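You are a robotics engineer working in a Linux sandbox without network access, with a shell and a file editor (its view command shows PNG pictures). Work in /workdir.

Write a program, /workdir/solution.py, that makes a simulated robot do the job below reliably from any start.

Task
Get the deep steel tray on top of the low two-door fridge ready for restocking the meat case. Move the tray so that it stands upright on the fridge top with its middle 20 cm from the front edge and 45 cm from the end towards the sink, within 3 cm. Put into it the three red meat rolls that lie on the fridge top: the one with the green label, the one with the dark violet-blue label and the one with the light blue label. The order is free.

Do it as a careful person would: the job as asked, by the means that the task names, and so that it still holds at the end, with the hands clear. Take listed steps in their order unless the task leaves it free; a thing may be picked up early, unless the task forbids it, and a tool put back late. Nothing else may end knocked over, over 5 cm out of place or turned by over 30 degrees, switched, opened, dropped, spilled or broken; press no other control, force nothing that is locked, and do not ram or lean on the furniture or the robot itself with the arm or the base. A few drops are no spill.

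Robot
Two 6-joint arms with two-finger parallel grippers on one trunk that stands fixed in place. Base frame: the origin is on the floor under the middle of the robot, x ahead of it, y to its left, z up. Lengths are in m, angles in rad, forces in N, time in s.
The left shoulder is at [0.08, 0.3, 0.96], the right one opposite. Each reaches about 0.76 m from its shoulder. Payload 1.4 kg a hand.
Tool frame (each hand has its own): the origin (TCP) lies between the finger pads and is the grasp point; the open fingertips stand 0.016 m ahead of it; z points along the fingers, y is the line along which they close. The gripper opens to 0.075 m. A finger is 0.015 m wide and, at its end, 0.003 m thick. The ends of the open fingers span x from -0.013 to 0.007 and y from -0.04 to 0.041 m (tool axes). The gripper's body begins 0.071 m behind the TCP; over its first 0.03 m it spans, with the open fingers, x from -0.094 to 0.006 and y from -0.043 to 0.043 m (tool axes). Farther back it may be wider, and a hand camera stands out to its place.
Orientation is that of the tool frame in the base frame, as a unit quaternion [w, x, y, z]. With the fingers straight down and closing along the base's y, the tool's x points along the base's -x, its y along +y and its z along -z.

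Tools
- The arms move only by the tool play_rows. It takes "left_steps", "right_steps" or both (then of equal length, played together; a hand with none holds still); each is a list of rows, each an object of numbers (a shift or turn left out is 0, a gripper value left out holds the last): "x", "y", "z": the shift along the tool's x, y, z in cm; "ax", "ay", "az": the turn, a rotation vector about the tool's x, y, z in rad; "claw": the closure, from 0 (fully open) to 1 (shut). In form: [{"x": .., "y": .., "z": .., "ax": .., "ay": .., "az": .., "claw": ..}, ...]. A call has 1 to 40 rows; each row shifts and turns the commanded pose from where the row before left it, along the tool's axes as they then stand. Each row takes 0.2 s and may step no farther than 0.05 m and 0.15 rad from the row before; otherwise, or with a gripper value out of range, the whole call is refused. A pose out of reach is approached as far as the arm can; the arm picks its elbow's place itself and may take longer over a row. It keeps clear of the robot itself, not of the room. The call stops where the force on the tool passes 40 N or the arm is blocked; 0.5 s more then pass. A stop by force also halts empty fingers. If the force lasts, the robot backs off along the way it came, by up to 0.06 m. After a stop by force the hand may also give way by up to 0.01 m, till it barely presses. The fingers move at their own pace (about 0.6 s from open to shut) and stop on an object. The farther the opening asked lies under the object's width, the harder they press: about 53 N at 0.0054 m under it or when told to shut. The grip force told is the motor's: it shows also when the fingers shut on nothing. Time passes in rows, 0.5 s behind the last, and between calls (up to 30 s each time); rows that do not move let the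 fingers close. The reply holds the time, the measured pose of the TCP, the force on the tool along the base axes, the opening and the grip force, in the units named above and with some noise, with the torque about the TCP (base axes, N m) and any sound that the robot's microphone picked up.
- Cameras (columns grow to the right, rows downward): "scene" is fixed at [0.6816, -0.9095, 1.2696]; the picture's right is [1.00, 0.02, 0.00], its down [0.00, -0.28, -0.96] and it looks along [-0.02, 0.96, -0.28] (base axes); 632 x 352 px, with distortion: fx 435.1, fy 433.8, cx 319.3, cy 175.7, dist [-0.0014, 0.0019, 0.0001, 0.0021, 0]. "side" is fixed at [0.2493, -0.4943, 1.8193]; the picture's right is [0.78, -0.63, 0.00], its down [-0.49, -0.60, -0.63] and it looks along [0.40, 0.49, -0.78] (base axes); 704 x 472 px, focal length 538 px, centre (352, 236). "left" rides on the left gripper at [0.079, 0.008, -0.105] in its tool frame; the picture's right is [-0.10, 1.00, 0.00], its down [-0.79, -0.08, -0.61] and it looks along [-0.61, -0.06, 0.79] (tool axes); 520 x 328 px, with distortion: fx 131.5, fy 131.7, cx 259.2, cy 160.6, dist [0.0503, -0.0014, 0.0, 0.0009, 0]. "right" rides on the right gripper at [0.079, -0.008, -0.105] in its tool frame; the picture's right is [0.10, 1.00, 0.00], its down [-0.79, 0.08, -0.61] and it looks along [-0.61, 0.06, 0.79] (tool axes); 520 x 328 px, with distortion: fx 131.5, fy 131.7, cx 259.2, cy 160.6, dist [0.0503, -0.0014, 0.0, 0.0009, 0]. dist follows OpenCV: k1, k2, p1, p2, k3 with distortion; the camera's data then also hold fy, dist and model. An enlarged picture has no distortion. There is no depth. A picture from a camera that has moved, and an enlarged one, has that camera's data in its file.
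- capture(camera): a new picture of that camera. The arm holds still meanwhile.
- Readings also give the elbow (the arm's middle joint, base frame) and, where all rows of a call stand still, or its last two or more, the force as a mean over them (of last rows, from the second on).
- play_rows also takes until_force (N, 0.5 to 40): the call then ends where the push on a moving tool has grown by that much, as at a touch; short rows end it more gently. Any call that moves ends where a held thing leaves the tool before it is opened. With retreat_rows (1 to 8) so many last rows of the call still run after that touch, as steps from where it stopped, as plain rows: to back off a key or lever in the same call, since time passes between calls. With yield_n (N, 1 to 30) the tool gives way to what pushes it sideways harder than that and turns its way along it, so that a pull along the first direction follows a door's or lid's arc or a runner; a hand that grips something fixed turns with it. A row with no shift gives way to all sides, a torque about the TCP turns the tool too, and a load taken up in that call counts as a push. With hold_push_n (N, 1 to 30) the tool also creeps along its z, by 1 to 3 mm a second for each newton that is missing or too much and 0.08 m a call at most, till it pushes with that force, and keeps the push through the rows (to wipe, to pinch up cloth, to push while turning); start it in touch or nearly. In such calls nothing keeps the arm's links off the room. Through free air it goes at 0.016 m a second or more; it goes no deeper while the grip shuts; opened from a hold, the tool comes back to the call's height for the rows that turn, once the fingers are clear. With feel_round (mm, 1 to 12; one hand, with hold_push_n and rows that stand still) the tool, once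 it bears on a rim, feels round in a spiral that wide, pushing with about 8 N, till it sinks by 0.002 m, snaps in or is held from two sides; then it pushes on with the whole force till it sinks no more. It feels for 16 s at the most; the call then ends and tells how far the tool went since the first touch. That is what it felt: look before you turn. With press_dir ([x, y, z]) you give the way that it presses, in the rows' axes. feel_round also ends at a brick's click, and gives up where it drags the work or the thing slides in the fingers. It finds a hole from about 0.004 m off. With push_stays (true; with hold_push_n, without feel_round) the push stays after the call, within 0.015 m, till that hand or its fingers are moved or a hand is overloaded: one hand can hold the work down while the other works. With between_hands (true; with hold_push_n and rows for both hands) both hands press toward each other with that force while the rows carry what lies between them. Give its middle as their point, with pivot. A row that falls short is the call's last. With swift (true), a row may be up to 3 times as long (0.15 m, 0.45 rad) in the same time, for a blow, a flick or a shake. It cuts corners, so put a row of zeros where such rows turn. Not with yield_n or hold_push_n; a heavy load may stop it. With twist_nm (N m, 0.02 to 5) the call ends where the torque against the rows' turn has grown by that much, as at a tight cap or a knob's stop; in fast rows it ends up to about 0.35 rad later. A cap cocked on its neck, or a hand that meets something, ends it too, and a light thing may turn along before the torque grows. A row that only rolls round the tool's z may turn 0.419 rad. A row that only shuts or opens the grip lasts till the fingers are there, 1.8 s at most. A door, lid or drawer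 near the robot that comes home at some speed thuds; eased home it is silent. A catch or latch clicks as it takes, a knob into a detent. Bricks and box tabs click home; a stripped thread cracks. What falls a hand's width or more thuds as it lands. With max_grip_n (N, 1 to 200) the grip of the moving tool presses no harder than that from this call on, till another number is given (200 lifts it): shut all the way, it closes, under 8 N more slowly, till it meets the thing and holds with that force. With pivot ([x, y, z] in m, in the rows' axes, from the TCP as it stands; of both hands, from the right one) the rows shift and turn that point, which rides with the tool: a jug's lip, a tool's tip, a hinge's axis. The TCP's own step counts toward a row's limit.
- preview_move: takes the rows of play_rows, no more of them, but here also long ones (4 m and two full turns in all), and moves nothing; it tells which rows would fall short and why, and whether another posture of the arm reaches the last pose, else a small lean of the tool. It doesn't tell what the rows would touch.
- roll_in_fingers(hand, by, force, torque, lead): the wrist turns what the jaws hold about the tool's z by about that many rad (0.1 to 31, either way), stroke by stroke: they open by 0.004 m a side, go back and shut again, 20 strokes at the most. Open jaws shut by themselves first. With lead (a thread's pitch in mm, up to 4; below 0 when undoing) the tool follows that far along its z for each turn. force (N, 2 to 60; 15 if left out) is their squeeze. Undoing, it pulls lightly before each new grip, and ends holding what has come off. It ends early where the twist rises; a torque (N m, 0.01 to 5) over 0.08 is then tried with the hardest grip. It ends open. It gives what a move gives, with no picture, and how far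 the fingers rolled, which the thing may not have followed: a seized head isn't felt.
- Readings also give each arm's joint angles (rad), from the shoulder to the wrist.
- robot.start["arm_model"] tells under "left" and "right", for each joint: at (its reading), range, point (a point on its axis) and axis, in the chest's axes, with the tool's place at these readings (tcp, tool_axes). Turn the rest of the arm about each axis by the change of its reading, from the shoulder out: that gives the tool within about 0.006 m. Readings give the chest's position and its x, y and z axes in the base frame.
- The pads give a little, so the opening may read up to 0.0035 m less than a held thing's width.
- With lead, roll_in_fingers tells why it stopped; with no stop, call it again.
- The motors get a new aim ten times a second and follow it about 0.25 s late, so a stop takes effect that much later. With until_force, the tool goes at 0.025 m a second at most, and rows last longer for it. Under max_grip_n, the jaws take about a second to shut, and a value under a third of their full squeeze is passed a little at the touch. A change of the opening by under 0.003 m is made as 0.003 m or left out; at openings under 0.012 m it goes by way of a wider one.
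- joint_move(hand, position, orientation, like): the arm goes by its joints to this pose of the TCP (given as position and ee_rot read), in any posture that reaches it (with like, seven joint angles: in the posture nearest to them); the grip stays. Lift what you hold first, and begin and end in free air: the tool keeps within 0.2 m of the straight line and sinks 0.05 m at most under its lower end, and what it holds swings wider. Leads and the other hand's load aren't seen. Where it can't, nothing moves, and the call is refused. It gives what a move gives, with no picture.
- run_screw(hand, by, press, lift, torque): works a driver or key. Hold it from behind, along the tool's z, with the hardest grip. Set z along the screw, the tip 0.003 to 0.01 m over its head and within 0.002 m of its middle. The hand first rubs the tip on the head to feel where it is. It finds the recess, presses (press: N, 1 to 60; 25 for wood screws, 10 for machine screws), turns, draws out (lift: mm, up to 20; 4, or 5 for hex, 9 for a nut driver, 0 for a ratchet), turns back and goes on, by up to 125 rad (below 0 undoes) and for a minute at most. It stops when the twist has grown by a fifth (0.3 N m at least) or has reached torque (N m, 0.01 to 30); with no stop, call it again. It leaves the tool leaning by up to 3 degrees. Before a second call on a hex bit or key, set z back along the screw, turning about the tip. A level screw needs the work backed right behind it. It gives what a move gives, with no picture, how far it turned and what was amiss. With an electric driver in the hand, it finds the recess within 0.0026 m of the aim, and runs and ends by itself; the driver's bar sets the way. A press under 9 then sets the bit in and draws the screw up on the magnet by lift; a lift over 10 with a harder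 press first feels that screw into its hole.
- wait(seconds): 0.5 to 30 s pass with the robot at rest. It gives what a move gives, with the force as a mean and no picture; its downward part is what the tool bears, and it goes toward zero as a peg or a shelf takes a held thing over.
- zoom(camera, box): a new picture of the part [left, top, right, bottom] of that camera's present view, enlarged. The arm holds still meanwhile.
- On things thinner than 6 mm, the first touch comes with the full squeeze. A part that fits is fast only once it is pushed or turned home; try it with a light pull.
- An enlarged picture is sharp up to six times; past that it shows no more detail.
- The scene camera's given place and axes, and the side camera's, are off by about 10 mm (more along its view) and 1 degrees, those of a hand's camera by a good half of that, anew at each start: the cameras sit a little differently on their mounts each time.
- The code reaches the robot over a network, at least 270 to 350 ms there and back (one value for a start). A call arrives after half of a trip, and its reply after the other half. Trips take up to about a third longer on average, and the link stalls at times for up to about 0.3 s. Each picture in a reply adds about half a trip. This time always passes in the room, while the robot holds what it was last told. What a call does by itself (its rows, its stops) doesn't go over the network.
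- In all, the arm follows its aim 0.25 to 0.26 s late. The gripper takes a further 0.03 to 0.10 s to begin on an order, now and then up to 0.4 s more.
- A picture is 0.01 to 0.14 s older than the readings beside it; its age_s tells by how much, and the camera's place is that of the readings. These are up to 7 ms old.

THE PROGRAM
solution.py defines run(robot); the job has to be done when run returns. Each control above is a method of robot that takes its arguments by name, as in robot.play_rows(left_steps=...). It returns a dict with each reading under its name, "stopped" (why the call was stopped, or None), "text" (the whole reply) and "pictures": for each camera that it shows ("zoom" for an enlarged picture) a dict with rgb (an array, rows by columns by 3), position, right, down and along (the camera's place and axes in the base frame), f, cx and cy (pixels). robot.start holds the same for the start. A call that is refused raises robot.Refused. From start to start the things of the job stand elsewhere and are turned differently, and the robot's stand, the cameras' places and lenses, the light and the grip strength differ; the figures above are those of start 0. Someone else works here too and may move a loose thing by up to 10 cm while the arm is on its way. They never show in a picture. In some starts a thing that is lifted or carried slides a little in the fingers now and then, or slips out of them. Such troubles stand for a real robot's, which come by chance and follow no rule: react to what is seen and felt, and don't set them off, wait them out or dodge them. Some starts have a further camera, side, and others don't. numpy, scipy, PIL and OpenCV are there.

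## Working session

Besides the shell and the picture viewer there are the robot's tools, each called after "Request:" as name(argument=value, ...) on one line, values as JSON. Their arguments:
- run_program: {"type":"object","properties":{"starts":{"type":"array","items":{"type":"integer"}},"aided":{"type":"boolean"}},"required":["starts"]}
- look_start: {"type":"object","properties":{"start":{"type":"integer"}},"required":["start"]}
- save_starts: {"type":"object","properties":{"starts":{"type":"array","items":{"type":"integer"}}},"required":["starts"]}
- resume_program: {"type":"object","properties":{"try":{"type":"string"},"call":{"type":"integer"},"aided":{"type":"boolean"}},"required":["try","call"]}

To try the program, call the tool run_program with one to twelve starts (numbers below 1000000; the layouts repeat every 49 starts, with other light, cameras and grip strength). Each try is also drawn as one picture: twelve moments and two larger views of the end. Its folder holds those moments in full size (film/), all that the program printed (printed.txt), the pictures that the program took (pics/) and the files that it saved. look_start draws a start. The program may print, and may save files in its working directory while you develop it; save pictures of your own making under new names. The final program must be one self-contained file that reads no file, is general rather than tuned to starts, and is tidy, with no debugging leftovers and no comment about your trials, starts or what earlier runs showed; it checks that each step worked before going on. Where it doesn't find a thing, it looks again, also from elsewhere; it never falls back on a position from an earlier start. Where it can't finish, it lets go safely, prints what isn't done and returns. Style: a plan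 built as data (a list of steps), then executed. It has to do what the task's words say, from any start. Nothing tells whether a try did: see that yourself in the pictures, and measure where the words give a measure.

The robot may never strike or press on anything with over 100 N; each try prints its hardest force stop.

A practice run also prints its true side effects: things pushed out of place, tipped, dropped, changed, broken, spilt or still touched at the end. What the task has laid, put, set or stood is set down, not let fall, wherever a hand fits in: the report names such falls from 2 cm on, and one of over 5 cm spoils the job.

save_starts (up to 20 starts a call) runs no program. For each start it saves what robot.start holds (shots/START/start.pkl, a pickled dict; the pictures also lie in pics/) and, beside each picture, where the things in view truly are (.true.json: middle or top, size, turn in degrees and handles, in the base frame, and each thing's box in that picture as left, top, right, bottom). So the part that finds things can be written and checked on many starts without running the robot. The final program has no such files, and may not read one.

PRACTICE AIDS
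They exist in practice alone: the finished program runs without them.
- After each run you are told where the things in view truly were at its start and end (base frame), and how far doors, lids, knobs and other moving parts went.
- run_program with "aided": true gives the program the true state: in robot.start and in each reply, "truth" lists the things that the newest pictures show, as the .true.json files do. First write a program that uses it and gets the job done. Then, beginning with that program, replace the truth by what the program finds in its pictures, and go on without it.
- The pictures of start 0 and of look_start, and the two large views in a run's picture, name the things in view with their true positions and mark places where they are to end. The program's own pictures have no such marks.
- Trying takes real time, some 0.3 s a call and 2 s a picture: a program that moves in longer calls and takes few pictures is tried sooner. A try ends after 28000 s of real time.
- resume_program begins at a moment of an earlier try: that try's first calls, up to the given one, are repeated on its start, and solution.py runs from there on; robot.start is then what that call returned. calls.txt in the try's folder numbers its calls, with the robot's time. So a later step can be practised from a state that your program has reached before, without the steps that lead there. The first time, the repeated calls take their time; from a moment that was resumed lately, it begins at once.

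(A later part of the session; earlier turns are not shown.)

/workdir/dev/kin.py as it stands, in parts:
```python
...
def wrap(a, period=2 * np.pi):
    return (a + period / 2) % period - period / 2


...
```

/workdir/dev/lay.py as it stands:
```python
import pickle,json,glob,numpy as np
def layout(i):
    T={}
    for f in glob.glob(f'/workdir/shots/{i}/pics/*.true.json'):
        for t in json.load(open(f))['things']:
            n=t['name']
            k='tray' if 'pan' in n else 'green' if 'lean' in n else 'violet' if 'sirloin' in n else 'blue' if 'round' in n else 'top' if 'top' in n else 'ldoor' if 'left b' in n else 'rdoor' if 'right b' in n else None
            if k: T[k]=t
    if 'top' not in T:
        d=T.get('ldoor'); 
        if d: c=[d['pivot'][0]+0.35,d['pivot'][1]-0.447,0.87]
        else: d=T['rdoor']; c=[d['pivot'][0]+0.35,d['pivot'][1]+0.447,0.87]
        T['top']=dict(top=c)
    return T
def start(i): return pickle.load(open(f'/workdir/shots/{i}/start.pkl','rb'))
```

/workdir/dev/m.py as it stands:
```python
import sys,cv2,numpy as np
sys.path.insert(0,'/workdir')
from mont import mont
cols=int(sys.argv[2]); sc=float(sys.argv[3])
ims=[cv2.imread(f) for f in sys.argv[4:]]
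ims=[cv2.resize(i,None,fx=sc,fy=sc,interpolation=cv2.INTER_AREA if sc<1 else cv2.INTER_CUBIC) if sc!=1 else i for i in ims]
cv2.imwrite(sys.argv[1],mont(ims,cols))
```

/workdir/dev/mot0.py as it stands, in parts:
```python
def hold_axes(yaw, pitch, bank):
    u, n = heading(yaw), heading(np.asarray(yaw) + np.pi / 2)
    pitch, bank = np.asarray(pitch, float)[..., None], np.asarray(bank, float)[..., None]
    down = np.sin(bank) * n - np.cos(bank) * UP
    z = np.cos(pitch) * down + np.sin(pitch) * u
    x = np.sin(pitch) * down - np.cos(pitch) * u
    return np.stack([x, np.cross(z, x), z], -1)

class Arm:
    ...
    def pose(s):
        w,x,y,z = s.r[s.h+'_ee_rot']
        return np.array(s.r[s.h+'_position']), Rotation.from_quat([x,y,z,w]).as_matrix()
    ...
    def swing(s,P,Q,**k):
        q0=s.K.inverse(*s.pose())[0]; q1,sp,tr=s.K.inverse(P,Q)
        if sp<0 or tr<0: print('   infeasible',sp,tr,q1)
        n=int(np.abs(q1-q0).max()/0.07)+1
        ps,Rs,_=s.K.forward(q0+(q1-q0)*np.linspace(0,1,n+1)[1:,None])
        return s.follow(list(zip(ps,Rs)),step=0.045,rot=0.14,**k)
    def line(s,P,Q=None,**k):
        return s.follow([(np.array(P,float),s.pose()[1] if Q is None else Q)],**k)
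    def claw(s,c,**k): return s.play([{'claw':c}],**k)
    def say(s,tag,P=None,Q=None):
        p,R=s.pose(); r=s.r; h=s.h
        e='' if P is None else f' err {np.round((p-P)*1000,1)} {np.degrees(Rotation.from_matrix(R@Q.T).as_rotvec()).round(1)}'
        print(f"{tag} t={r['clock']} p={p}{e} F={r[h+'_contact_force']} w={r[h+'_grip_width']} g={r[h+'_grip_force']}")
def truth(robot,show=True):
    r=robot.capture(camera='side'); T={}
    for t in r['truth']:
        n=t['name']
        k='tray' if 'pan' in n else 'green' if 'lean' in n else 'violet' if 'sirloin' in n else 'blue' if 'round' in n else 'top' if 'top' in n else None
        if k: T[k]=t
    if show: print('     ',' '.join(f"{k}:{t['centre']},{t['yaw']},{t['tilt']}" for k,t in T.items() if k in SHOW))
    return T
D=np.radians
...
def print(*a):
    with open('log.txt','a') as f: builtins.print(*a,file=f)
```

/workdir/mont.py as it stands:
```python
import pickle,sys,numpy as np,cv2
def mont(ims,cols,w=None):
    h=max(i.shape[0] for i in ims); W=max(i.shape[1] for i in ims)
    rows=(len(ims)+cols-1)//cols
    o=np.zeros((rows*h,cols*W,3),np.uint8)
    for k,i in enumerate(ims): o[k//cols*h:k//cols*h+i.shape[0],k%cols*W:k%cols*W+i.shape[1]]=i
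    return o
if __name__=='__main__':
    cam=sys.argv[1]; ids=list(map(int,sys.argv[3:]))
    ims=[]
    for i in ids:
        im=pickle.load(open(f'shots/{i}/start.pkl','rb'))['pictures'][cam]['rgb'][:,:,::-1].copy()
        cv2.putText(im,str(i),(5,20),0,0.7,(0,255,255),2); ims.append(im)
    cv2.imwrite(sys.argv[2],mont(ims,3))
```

View /tmp/m.png

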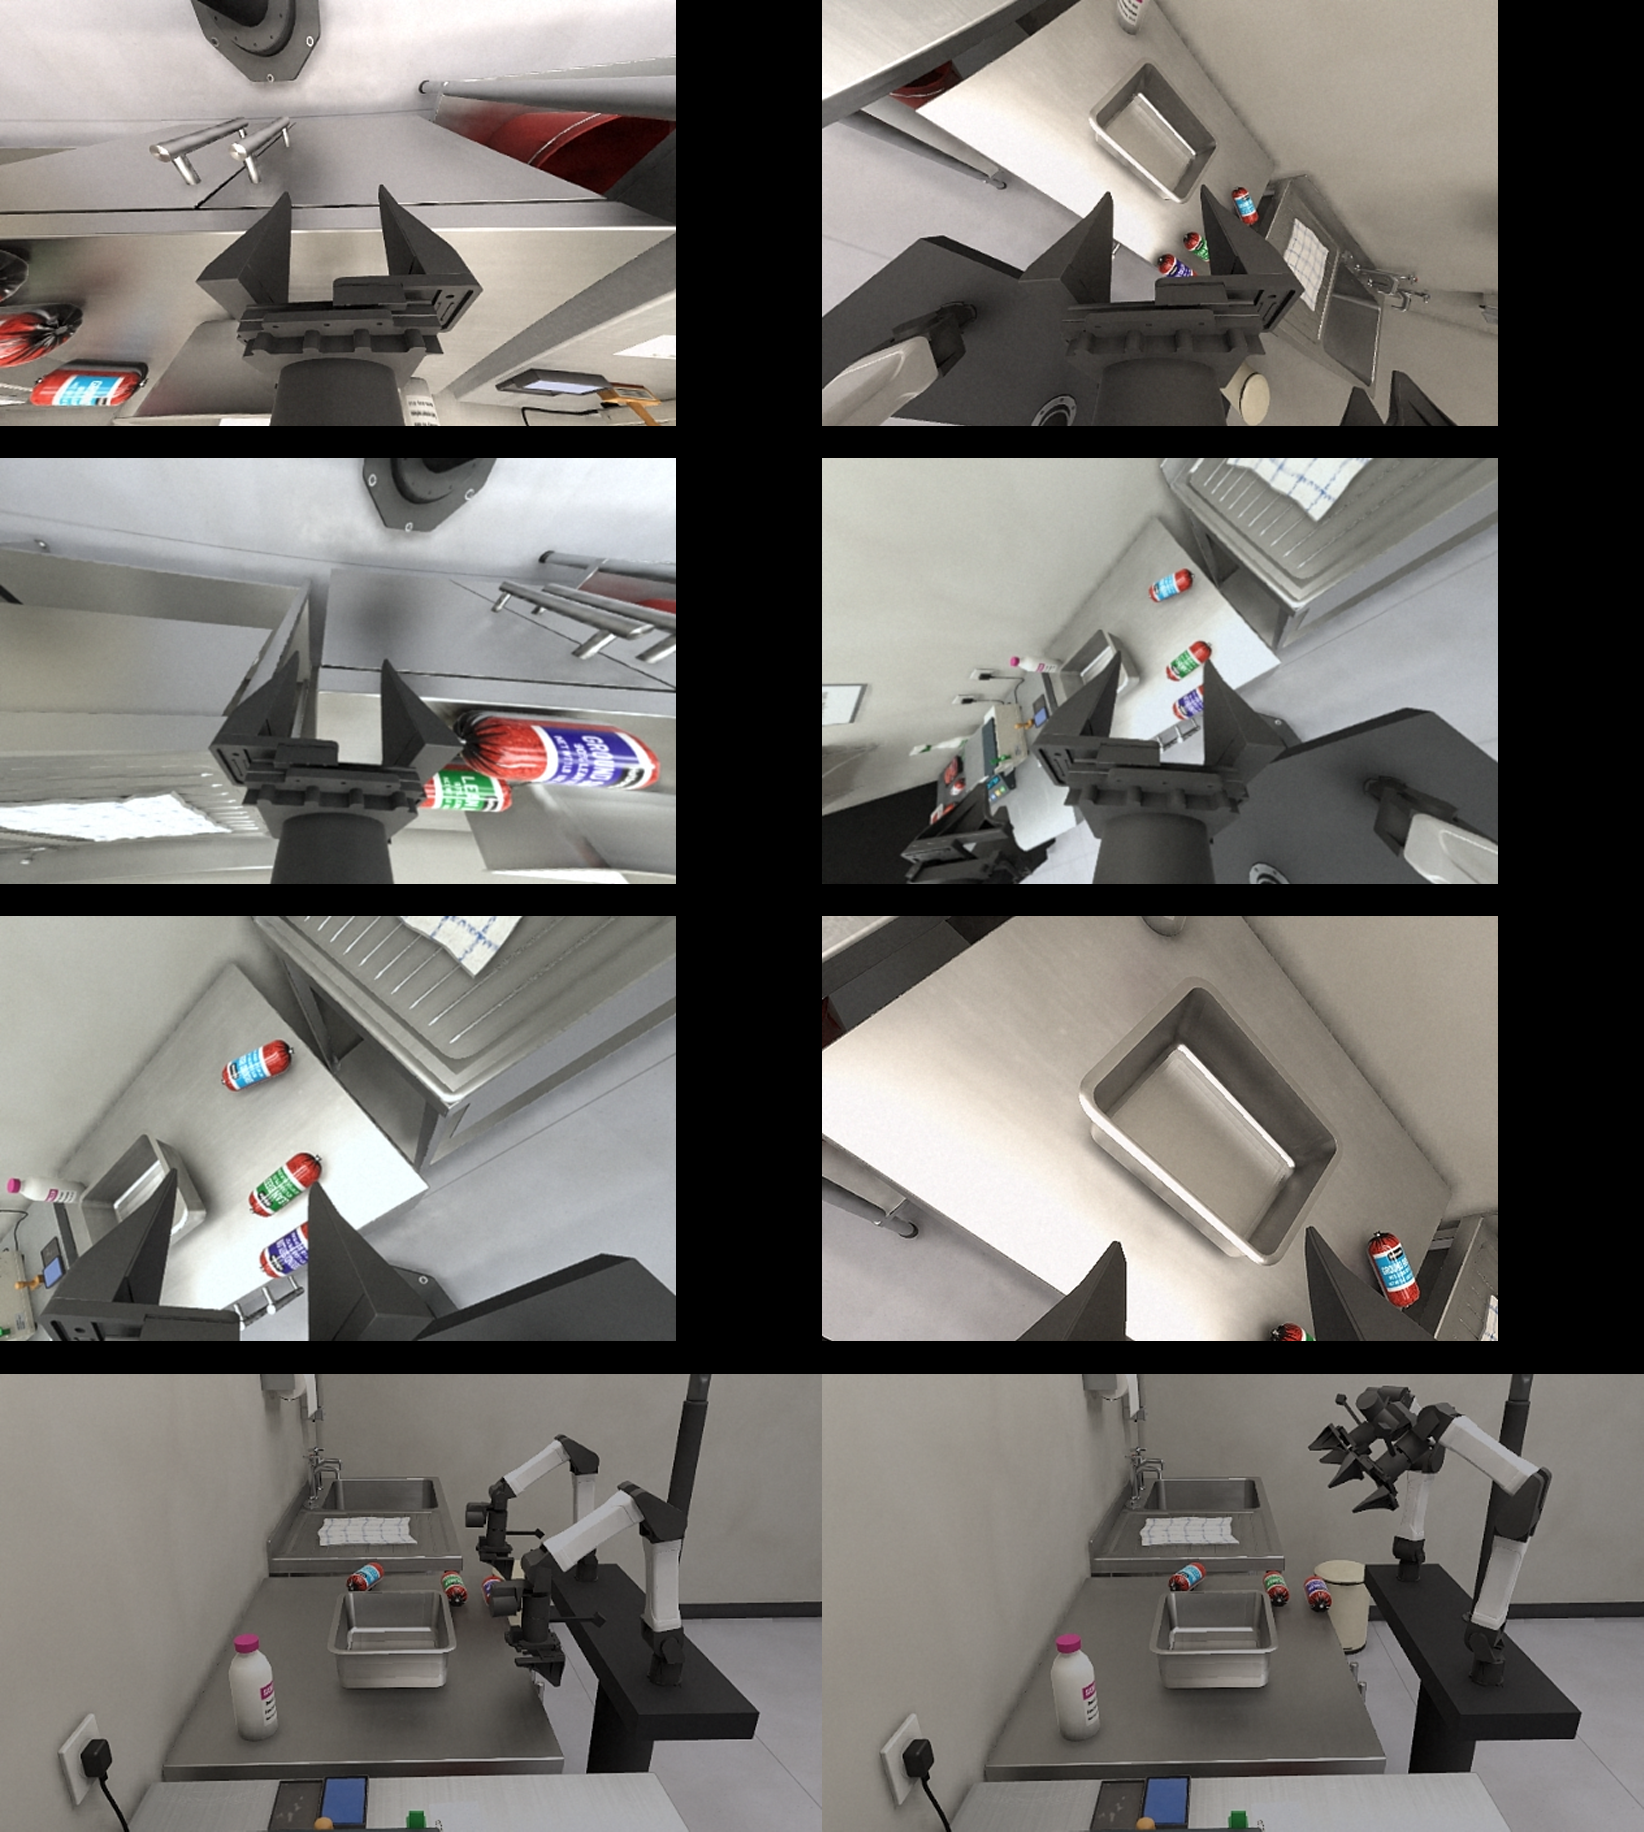

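```bash
cd /workdir; cat > /tmp/l.py <<'E'
import sys; sys.path.insert(0,'/workdir/dev')
from lay import *
for i in range(49):
    T=layout(i); s=f"{i:2d} top {T['top']['top'][0]:.2f},{T['top']['top'][1]:+.2f} tray {T['tray']['centre'][0]:.2f},{T['tray']['centre'][1]:.2f},{T['tray']['yaw']+90:.0f}"
    for k in ('violet','green','blue'):
        if k in T:
            c=T[k]['centre']; d=np.array(c[:2])-[.06,-.3]; az=np.degrees(np.arctan2(d[1],d[0]))
            s+=f" |{k[0]} {c[0]:.2f},{c[1]:+.2f} r{np.hypot(*d):.2f} rel{(T[k]['yaw']-az+90)%180-90:+3.0f}"
    print(s)
E
python3 /tmp/l.py
```

```text
 0 top 0.70,+0.13 tray 0.63,0.28,0 |v 0.40,-0.13 r0.39 rel+72 |g 0.56,-0.25 r0.50 rel-60 |b 0.75,-0.15 r0.71 rel-25
 1 top 0.70,+0.13 tray 0.65,0.20,0 |v 0.37,-0.09 r0.38 rel+56 |g 0.48,-0.13 r0.46 rel+71 |b 0.73,-0.22 r0.68 rel+58
 2 top 0.70,+0.03 tray 0.52,0.27,0 |v 0.37,-0.19 r0.33 rel+71 |g 0.48,-0.25 r0.42 rel+65 |b 0.72,-0.24 r0.67 rel-13
 3 top 0.70,+0.13 tray 0.60,0.25,0 |v 0.43,-0.12 r0.41 rel+25 |g 0.63,-0.19 r0.58 rel+71 |b 0.76,-0.23 r0.71 rel+40
 4 top 0.70,+0.08 tray 0.73,0.10,0 |v 0.47,-0.08 r0.47 rel -5 |g 0.61,-0.26 r0.55 rel-76 |b 0.80,-0.18 r0.75 rel-15
 5 top 0.70,+0.13 tray 0.59,0.35,0 |v 0.43,-0.20 r0.39 rel -3 |g 0.60,-0.20 r0.55 rel+65 |b 0.84,-0.22 r0.78 rel +3
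 6 top 0.75,+0.08 tray 0.73,0.17,0 |v 0.45,-0.12 r0.43 rel+72 |g 0.55,-0.24 r0.49 rel+83 |b 0.77,-0.24 r0.71 rel+64
 7 top 0.65,+0.08 tray 0.57,0.21,0 |v 0.39,-0.12 r0.38 rel-88 |g 0.48,-0.31 r0.43 rel-18 |b 0.75,-0.20 r0.69 rel+49
 8 top 0.65,+0.08 tray 0.66,0.26,0 |v 0.45,-0.10 r0.44 rel+44 |g 0.53,-0.30 r0.47 rel+51 |b 0.82,-0.22 r0.76 rel+56
 9 top 0.65,+0.08 tray 0.56,0.21,0 |v 0.41,-0.06 r0.43 rel+17 |g 0.53,-0.27 r0.47 rel -1 |b 0.78,-0.26 r0.72 rel -7
10 top 0.75,+0.13 tray 0.57,0.33,0 |v 0.49,-0.05 r0.50 rel-67 |g 0.61,-0.26 r0.55 rel+47 |b 0.80,-0.24 r0.74 rel-43
11 top 0.70,+0.08 tray 0.69,0.19,0 |v 0.53,-0.07 r0.52 rel-27 |g 0.57,-0.29 r0.51 rel+55 |b 0.83,-0.19 r0.78 rel-70
12 top 0.65,+0.13 tray 0.66,0.23,0 |v 0.39,-0.23 r0.33 rel-23 |g 0.54,-0.24 r0.49 rel+75 |b 0.78,-0.22 r0.73 rel+10
13 top 0.65,+0.13 tray 0.58,0.19,0 |v 0.53,-0.06 r0.53 rel-24 |g 0.47,-0.25 r0.41 rel +3 |b 0.73,-0.15 r0.68 rel-53
14 top 0.70,+0.13 tray 0.53,0.31,0 |v 0.46,-0.10 r0.44 rel-68 |g 0.63,-0.18 r0.59 rel+55 |b 0.83,-0.20 r0.78 rel +1
15 top 0.70,+0.13 tray 0.65,0.29,0 |v 0.51,-0.05 r0.52 rel+11 |g 0.56,-0.26 r0.50 rel-40 |b 0.77,-0.19 r0.71 rel-86
16 top 0.65,+0.13 tray 0.66,0.23,0 |v 0.40,-0.09 r0.40 rel+27 |g 0.60,-0.21 r0.55 rel+88 |b 0.76,-0.06 r0.74 rel-89
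17 top 0.70,+0.13 tray 0.65,0.20,0 |v 0.37,-0.12 r0.36 rel+61 |g 0.48,-0.13 r0.45 rel+81 |b 0.72,-0.22 r0.67 rel-50
18 top 0.70,+0.08 tray 0.65,0.23,0 |v 0.56,-0.11 r0.53 rel-38 |g 0.58,-0.30 r0.53 rel+77 |b 0.77,-0.24 r0.72 rel+26
19 top 0.65,+0.08 tray 0.59,0.22,0 |v 0.36,-0.09 r0.37 rel-39 |g 0.47,-0.27 r0.42 rel+87 |b 0.69,-0.28 r0.64 rel-88
20 top 0.65,+0.08 tray 0.61,0.18,0 |v 0.39,-0.09 r0.39 rel-58 |g 0.57,-0.33 r0.51 rel +2 |b 0.71,-0.14 r0.67 rel+79
21 top 0.70,+0.13 tray 0.73,0.19,0 |v 0.41,-0.13 r0.39 rel+41 |g 0.60,-0.19 r0.55 rel+85 |b 0.77,-0.17 r0.72 rel+48
22 top 0.65,-0.02 tray 0.64,0.14,0 |v 0.37,-0.17 r0.34 rel-83 |g 0.52,-0.31 r0.46 rel-84 |b 0.79,-0.28 r0.73 rel-24
23 top 0.65,+0.18 tray 0.51,0.31,0 |v 0.33,-0.15 r0.31 rel+65 |g 0.49,-0.20 r0.44 rel+47 |b 0.71,-0.18 r0.66 rel-64
24 top 0.70,+0.13 tray 0.53,0.27,0 |v 0.42,-0.11 r0.41 rel-72 |g 0.60,-0.22 r0.54 rel+71 |b 0.82,-0.23 r0.76 rel-71
25 top 0.70,+0.13 tray 0.51,0.21,-1 |v 0.39,-0.10 r0.38 rel+48 |g 0.53,-0.13 r0.50 rel+45 |b 0.70,-0.21 r0.65 rel+19
26 top 0.75,+0.18 tray 0.67,0.21,0 |v 0.43,+0.06 r0.52 rel+32 |g 0.51,-0.14 r0.48 rel+75 |b 0.81,-0.10 r0.78 rel+58
27 top 0.65,+0.13 tray 0.64,0.28,0 |v 0.40,-0.11 r0.39 rel-22 |g 0.64,-0.24 r0.58 rel +1 |b 0.80,-0.10 r0.77 rel+42
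28 top 0.75,+0.08 tray 0.74,0.27,0 |v 0.52,-0.03 r0.53 rel-35 |g 0.51,-0.21 r0.46 rel+29 |b 0.81,-0.17 r0.76 rel+19
29 top 0.70,+0.13 tray 0.55,0.32,0 |v 0.42,-0.16 r0.38 rel+60 |g 0.52,-0.21 r0.46 rel+77 |b 0.67,-0.19 r0.62 rel-77
30 top 0.70,+0.13 tray 0.47,0.27,0 |v 0.44,-0.01 r0.48 rel+54 |g 0.50,-0.25 r0.45 rel-68 |b 0.71,-0.18 r0.66 rel-16
31 top 0.70,+0.13 tray 0.64,0.29,0 |v 0.43,-0.09 r0.42 rel+64 |g 0.56,-0.21 r0.51 rel+80 |b 0.71,-0.28 r0.65 rel-10
32 top 0.70,+0.13 tray 0.71,0.27,0 |v 0.41,-0.16 r0.38 rel+80 |g 0.58,-0.11 r0.55 rel +0 |b 0.80,-0.19 r0.75 rel+17
33 top 0.70,+0.13 tray 0.62,0.29,0 |v 0.48,-0.06 r0.48 rel+61 |g 0.48,-0.25 r0.42 rel +6 |b 0.64,-0.16 r0.60 rel-73
34 top 0.65,+0.08 tray 0.68,0.25,0 |v 0.53,-0.05 r0.53 rel-12 |g 0.55,-0.23 r0.49 rel-80 |b 0.78,-0.18 r0.73 rel+49
35 top 0.75,+0.08 tray 0.68,0.26,0 |v 0.48,-0.11 r0.47 rel+23 |g 0.61,-0.31 r0.56 rel+41 |b 0.82,-0.30 r0.76 rel-83
36 top 0.70,+0.13 tray 0.74,0.27,0 |v 0.42,-0.04 r0.44 rel+34 |g 0.52,-0.19 r0.47 rel-24 |b 0.75,-0.23 r0.70 rel-69
37 top 0.65,-0.02 tray 0.48,0.21,0 |v 0.34,-0.18 r0.30 rel+53 |g 0.59,-0.40 r0.54 rel -9 |b 0.80,-0.36 r0.74 rel+21
38 top 0.70,+0.08 tray 0.70,0.14,0 |v 0.58,-0.08 r0.57 rel-20 |g 0.59,-0.26 r0.54 rel-90 |b 0.76,-0.27 r0.70 rel+14
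39 top 0.65,+0.18 tray 0.62,0.17,0 |v 0.39,-0.09 r0.39 rel+79 |g 0.56,-0.12 r0.53 rel-83 |b 0.79,-0.08 r0.76 rel +3
40 top 0.70,+0.08 tray 0.70,0.15,0 |v 0.48,-0.05 r0.49 rel+77 |g 0.52,-0.27 r0.46 rel+84 |b 0.79,-0.27 r0.73 rel+36
41 top 0.70,+0.13 tray 0.61,0.21,0 |v 0.38,-0.09 r0.39 rel+57 |g 0.48,-0.19 r0.43 rel+80 |b 0.66,-0.13 r0.62 rel-47
42 top 0.65,+0.08 tray 0.51,0.23,0 |v 0.45,-0.04 r0.47 rel+10 |g 0.57,-0.25 r0.51 rel+42 |b 0.81,-0.17 r0.76 rel-67
43 top 0.65,-0.02 tray 0.53,0.21,0 |v 0.37,-0.11 r0.36 rel-55 |g 0.57,-0.28 r0.51 rel-19 |b 0.77,-0.30 r0.71 rel-59
44 top 0.75,+0.18 tray 0.72,0.21,0 |v 0.46,+0.04 r0.53 rel-45 |g 0.60,-0.20 r0.55 rel +1 |b 0.81,-0.13 r0.77 rel +2
45 top 0.65,+0.08 tray 0.54,0.22,0 |v 0.32,-0.18 r0.29 rel+63 |g 0.43,-0.20 r0.39 rel+73 |b 0.62,-0.18 r0.58 rel+11
46 top 0.70,+0.13 tray 0.45,0.21,0 |v 0.56,-0.05 r0.55 rel-60 |g 0.52,-0.24 r0.46 rel -5 |b 0.72,-0.25 r0.66 rel +6
47 top 0.70,+0.08 tray 0.53,0.18,0 |v 0.47,-0.14 r0.44 rel-89 |g 0.61,-0.22 r0.56 rel+55 |b 0.78,-0.19 r0.73 rel+68
48 top 0.65,+0.13 tray 0.58,0.16,0 |v 0.36,-0.19 r0.32 rel+18 |g 0.55,-0.19 r0.50 rel-83 |b 0.76,-0.17 r0.72 rel+43
```

```bash
cd /workdir; for d in runs/00[3-8]*; do echo $d $(ls $d/pics/*.png | xargs -n1 basename | grep -v -e side -e 000_ | tr '\n' ' '); done; cat dev/e3.py
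```

```text
runs/004_start0 015_right.png 016_zoom.png 017_zoom.png 018_zoom.png 019_zoom.png 020_zoom.png 022_zoom.png
runs/005_start0 007_right.png 009_right.png 012_right.png 017_right.png 047_right.png 064_left.png 067_left.png
runs/006_start0 005_zoom.png 006_zoom.png 010_zoom.png 011_zoom.png
runs/007_start11 009_right.png 013_right.png
runs/007_start14 009_right.png 013_right.png
runs/007_start35 009_right.png 013_right.png
runs/008_start14
runs/008_start35
MODE='force'
def run(robot):
    np.set_printoptions(precision=4,suppress=True)
    R=Arm(robot,'right');K=R.K
    T=truth(robot)
    R.line([*R.pose()[0][:2],1.02]);R.claw(1,max_grip_n=20)
    for it in range(3):
        c=np.array(T['blue']['centre']); yaw=D(T['blue']['yaw'])
        az=np.arctan2(*(c-K.base)[1::-1]); out=heading(az); u=heading(yaw); 
        if u@out<0: u=-u
        r=np.linalg.norm((c-K.base)[:2])
        n=np.cross(UP,u); n=n*np.sign(n@out)
        best=None
        for a in np.arange(-0.05,0.041,0.005):
          for b in (0,0.004,0.008,0.012):
            if b>0.013*abs(n@out)+1e-4: continue
            tip=c+u*a+n*b+[0,0,np.sqrt(0.031**2-b*b)]
            az=np.arctan2(*(tip-K.base)[1::-1])
            for th in range(50,80,3):
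                sg=1 if (np.array(T['green']['centre'])-c)@heading(az+np.pi/2)<0 else -1
                Q=hold_axes(az-sg*np.pi/2,0,D(th)*sg); P=tip-Q[:,2]*0.016+[0,0,0.003]
                for _ in range(2):
                    q,sp,tr=K.inverse(P,Q); Q=hold_axes(q[0]-sg*np.pi/2,0,D(th)*sg); P=tip-Q[:,2]*0.016+[0,0,0.003]
                if K.inverse(P+[0,0,0.02],Q)[1]>0.002:
                    cost=abs((tip-c)@np.cross(UP,out))*0.5-a*(u@out)-2*b+th*0.0003
                    if best is None or cost<best[0]: best=(cost,a,b,th,P,Q)
        _,a,b,th,P,Q=best
        print('stroke',it,'r',round(r,3),'rel',round(np.degrees(np.arccos(u@out))),'theta',th,'a,b',round(a,3),b)
        H=P+[0,0,0.02]
        if it==0: R.swing(H+[0,0,0.06]-out*0.03,Q)
        R.swing(H,Q);R.line(H,Q);R.say('hover',H,Q)
        d=0.055+0.04*(u@out)**2
        if MODE=='pos':
            R.line(P-[0,0,0.045]-out*0.012,Q,step=0.012);R.say('press',P,Q);truth(robot)
            R.line(R.pose()[0]-out*d,step=0.01)
        else:
            R.line(P-[0,0,0.01],Q,step=0.012);R.say('touch',P,Q);truth(robot)
            R.line(R.pose()[0]-out*d,step=0.005,hold_push_n=8,press_dir=list(map(float,R.pose()[1].T@-UP)))
        R.say('drag',P-out*d,Q);truth(robot)
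        R.line(R.pose()[0]+[0,0,0.1]);R.say('up');T=truth(robot)
```

```bash
cd /workdir; python3 dev/m.py /tmp/m.png 3 1.15 runs/005_start0/pics/00[79]_right.png runs/005_start0/pics/01[27]_right.png runs/005_start0/pics/047_right.png runs/005_start0/pics/06[47]_left.png runs/007_start11/pics/013_right.png runs/007_start35/pics/013_right.png runs/004_start0/pics/01[678]_zoom.png
```

```text
(no output)
```

View /tmp/m.png

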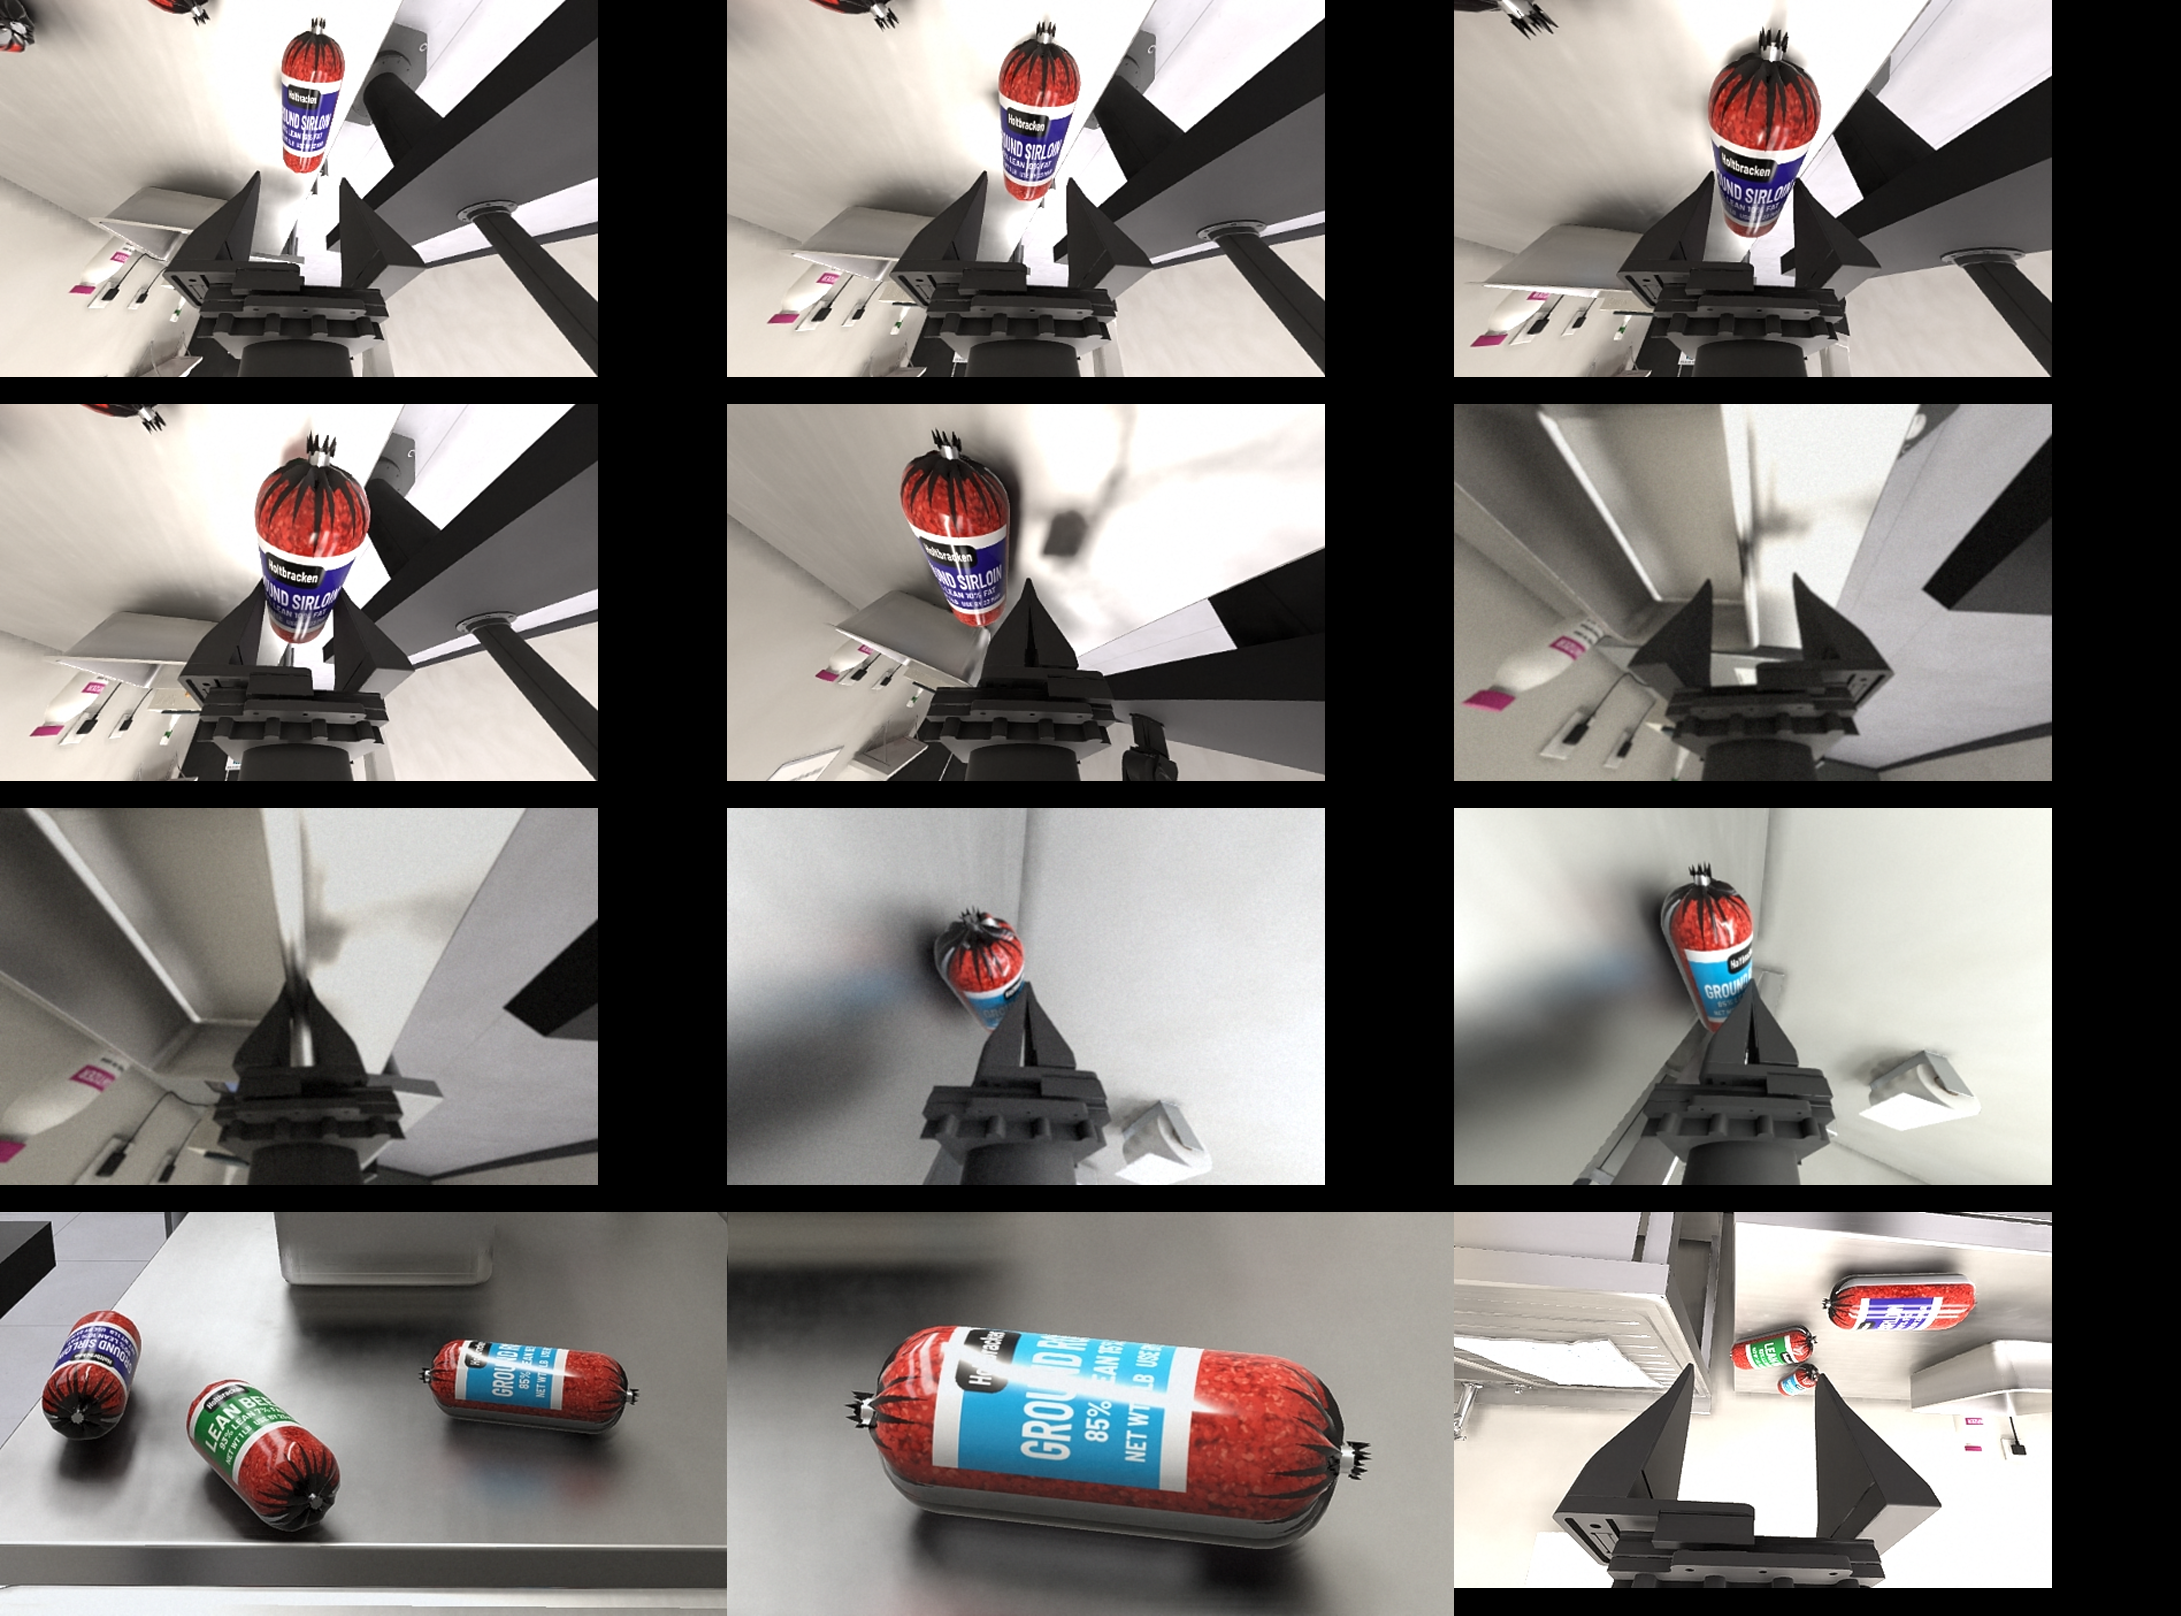

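```bash
cd /workdir; cat > dev/e5.py <<'E'
def proj(p,X):
    d=np.asarray(X)-p['position']; z=d@p['along']
    xy=np.stack([d@p['right']/z,d@p['down']/z],-1)
    return xy*p['f']+[p['cx'],p['cy']]
def run(robot):
    import pickle
    R=Arm(robot,'right');T=truth(robot);sc=robot.start['pictures']['scene'];out=[]
    R.line([*R.pose()[0][:2],1.02])
    c=np.array(T['violet']['centre']);yaw=wrap(D(T['violet']['yaw']),np.pi)
    Q=hold_axes(yaw,0,0)
    R.swing(c+[0,0,.08],Q);R.line(c+[0,0,.05],Q);R.line(c,Q);R.line(c,Q);R.claw(1,max_grip_n=30);R.say('grip');R.line(c+[0,0,.1],Q)
    for b in (-20,-55,-80):
        P=np.array([.55,-.45,1.1+(-b-20)*.002]);Q=hold_axes(0,D(10),D(b))
        R.swing(P,Q);R.say('show',P,Q)
        u=proj(sc,R.pose()[0]);z=robot.zoom(camera='scene',box=[int(u[0]-110),int(u[1]-62),int(u[0]+110),int(u[1]+62)])
        out.append((R.pose(),z['pictures']['zoom'],z['truth']))
    P=np.array([.55,-.45,1.25]);Q=hold_axes(D(-10),D(10),D(-105))
    R.swing(P,Q);R.say('show',P,Q)
    u=proj(sc,R.pose()[0]);z=robot.zoom(camera='scene',box=[int(u[0]-110),int(u[1]-62),int(u[0]+110),int(u[1]+62)])
    out.append((R.pose(),z['pictures']['zoom'],z['truth']))
    pickle.dump(out,open('data.pkl','wb'))
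E
cat dev/kin.py dev/mot0.py dev/e5.py > solution.py
```

```text
(no output)
```

Request:
run_program(starts=[0], aided=true)

```text
start 0: the program ran to its end; ended at 32 s after 17 calls; force stops 0; side effects: top navy roll is still touched; picture: runs/010_start0/film.png
truly, at the start (base frame, m): steel pan middle [0.627, 0.284, 0.92], turned -90.0 degrees; bench fridge top top [0.698, 0.13, 0.87], turned -90.0 degrees; one-pound lean beef roll middle [0.56, -0.253, 0.901], turned -55.0 degrees; one-pound ground sirloin roll middle [0.404, -0.126, 0.901], turned 99.0 degrees; one-pound ground round roll middle [0.753, -0.152, 0.901], turned -13.0 degrees; left bench fridge door middle [0.37, 0.353, 0.546], turned to 0.0 degrees (shut 0.0, open 105.0); right bench fridge door middle [0.37, -0.093, 0.546], turned to 0.0 degrees (shut 0.0, open 105.0)
truly, at the end (base frame, m): steel pan middle [0.627, 0.284, 0.92], turned -90.0 degrees; bench fridge top top [0.698, 0.13, 0.87], turned -90.0 degrees; one-pound lean beef roll middle [0.56, -0.253, 0.901], turned -55.0 degrees; one-pound ground sirloin roll middle [0.607, -0.435, 1.196], turned -159.0 degrees; one-pound ground round roll middle [0.753, -0.152, 0.901], turned -13.0 degrees; left bench fridge door middle [0.37, 0.353, 0.546], turned to 0.0 degrees (shut 0.0, open 105.0); bench towel middle [0.751, -0.701, 0.898], its own corners [[0.57, -0.538, 0.898], [0.589, -0.862, 0.898], [0.914, -0.854, 0.902], [0.895, -0.53, 0.898]], 100% lying open
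truly, parts that move: left bench fridge door turns from 0 (shut) to 105 (open) degrees: 0 at the start, 0 to 0 on the way, 0 at the end; right bench fridge door turns from 0 (shut) to 105 (open) degrees: 0 at the start, 0 to 0 on the way, 0 at the end
```

```bash
cd /workdir; cat runs/010_start0/log.txt; python3 dev/m.py /tmp/m.png 2 1.0 runs/010_start0/pics/*zoom.png
```

```text
      blue:[0.753, -0.152, 0.901],-13.0,0
grip t=13.5 p=[ 0.4029 -0.1255  0.8969] F=[-1.2, -0.6, -0.9] w=0.0629 g=27.1
   infeasible -0.08754773902877977 -0.21611344556986678 [-0.17935326  0.9050055   0.          1.99201968 -0.30515763 -0.24799623]
   ! right hand out of reach, approached as far as the arm can: row 8 (row 8: joint 4 at its end (1 is at the shoulder); short by 0.011 m and 0.052 rad)
show t=17.7 p=[ 0.4358 -0.1812  1.0036] err [-114.2  268.8  -96.4] [ 21.4  -5.7 -60.5] F=[-4.9, -1.1, -7.1] w=0.0629 g=26.3
   infeasible -0.0803751577605909 -0.15912556658828714 [-0.0193034   0.88337773  0.          1.93503181 -0.9326564  -0.2740679 ]
   ! right hand out of reach, approached as far as the arm can: row 5 (row 5: joint 4 at its end (1 is at the shoulder); short by 0.013 m and 0.07 rad)
show t=20.1 p=[ 0.4545 -0.2251  1.0101] err [ -95.5  224.9 -159.9] [ 48.4 -24.6 -43.4] F=[-6.9, -0.8, -7.0] w=0.0629 g=26.4
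   infeasible -0.0432016690142758 0.1865510733828688 [ 0.03690595  0.90057154  0.          1.56294845 -1.34940598 -0.65956532]
show t=26.3 p=[ 0.5266 -0.4487  1.1803] err [-23.4   1.3 -39.7] [ 3.6 -0.1  3.1] F=[0.9, 2.1, -2.8] w=0.0629 g=26.1
   infeasible -0.028468165834840686 -3.2064579499247476 [ 0.01942914  1.25001896  0.          4.98236419 -1.31272495  3.04255831]
   ! right hand out of reach, approached as far as the arm can: row 2 (row 2: the arm can't take that pose from this posture; short by 0.007 m and 0.017 rad)
   ! right hand out of reach, approached as far as the arm can: row 12 (row 12: the arm is stretched; short by 0.009 m and 0.017 rad)
show t=31.6 p=[ 0.6    -0.4355  1.1967] err [ 50.   14.5 -53.3] [20.  -1.9 19.3] F=[-7.7, -1.2, -6.1] w=0.0629 g=26.3
```

View /tmp/m.png

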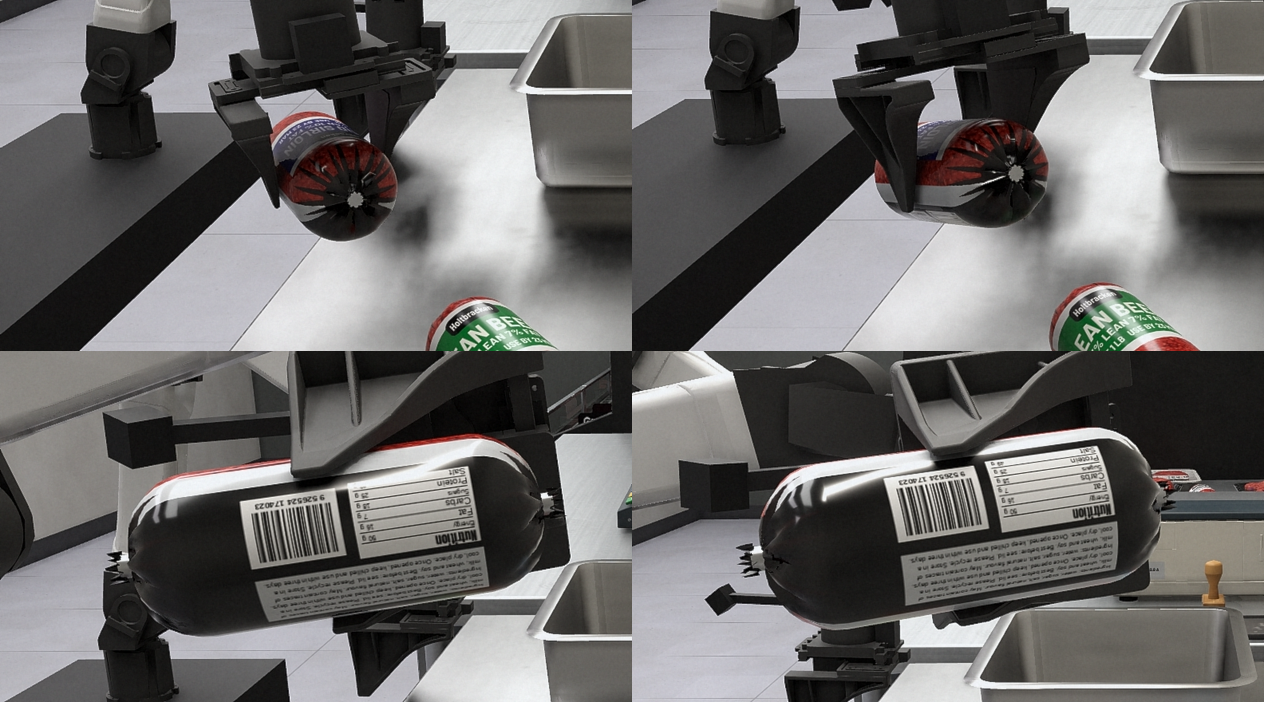

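```bash
cd /workdir; cat > /tmp/u.py <<'E'
import sys; sys.path.insert(0,'/workdir/dev');sys.path.insert(0,'/workdir')
from kin import *
import cv2,json,glob
from mont import mont
exec(open('/workdir/dev/vis.py').read())
from scipy.optimize import minimize
def load(f):
    d=json.load(open(f[:-4]+'.json')); d['rgb']=cv2.imread(f)[:,:,::-1]; return d
f='runs/004_start0/pics/017_zoom.png'; print({k:v for k,v in json.load(open(f[:-4]+'.json')).items()})
print(json.load(open('runs/005_start0/pics/012_right.json')))
E
python3 /tmp/u.py; python3 dev/m.py /tmp/m.png 1 2.2 runs/004_start0/pics/017_zoom.png runs/005_start0/pics/012_right.png
```

```text
{'position': [0.6816, -0.9095, 1.2696], 'right': [0.9999, 0.0163, 0.0], 'down': [0.0046, -0.2808, -0.9598], 'along': [-0.0157, 0.9596, -0.2808], 'f': 2176.4, 'cx': 87.9, 'cy': -172.2, 'age_s': 0.024}
{'position': [0.4263, -0.2198, 0.9949], 'right': [-0.9674, -0.2521, -0.0215], 'down': [-0.184, 0.643, 0.7435], 'along': [-0.1737, 0.7232, -0.6685], 'f': 131.5, 'cx': 259.2, 'cy': 160.6, 'fy': 131.7, 'dist': [0.0503, -0.0014, 0.0, 0.0009, 0], 'model': 'radial', 'age_s': 0.048}
```

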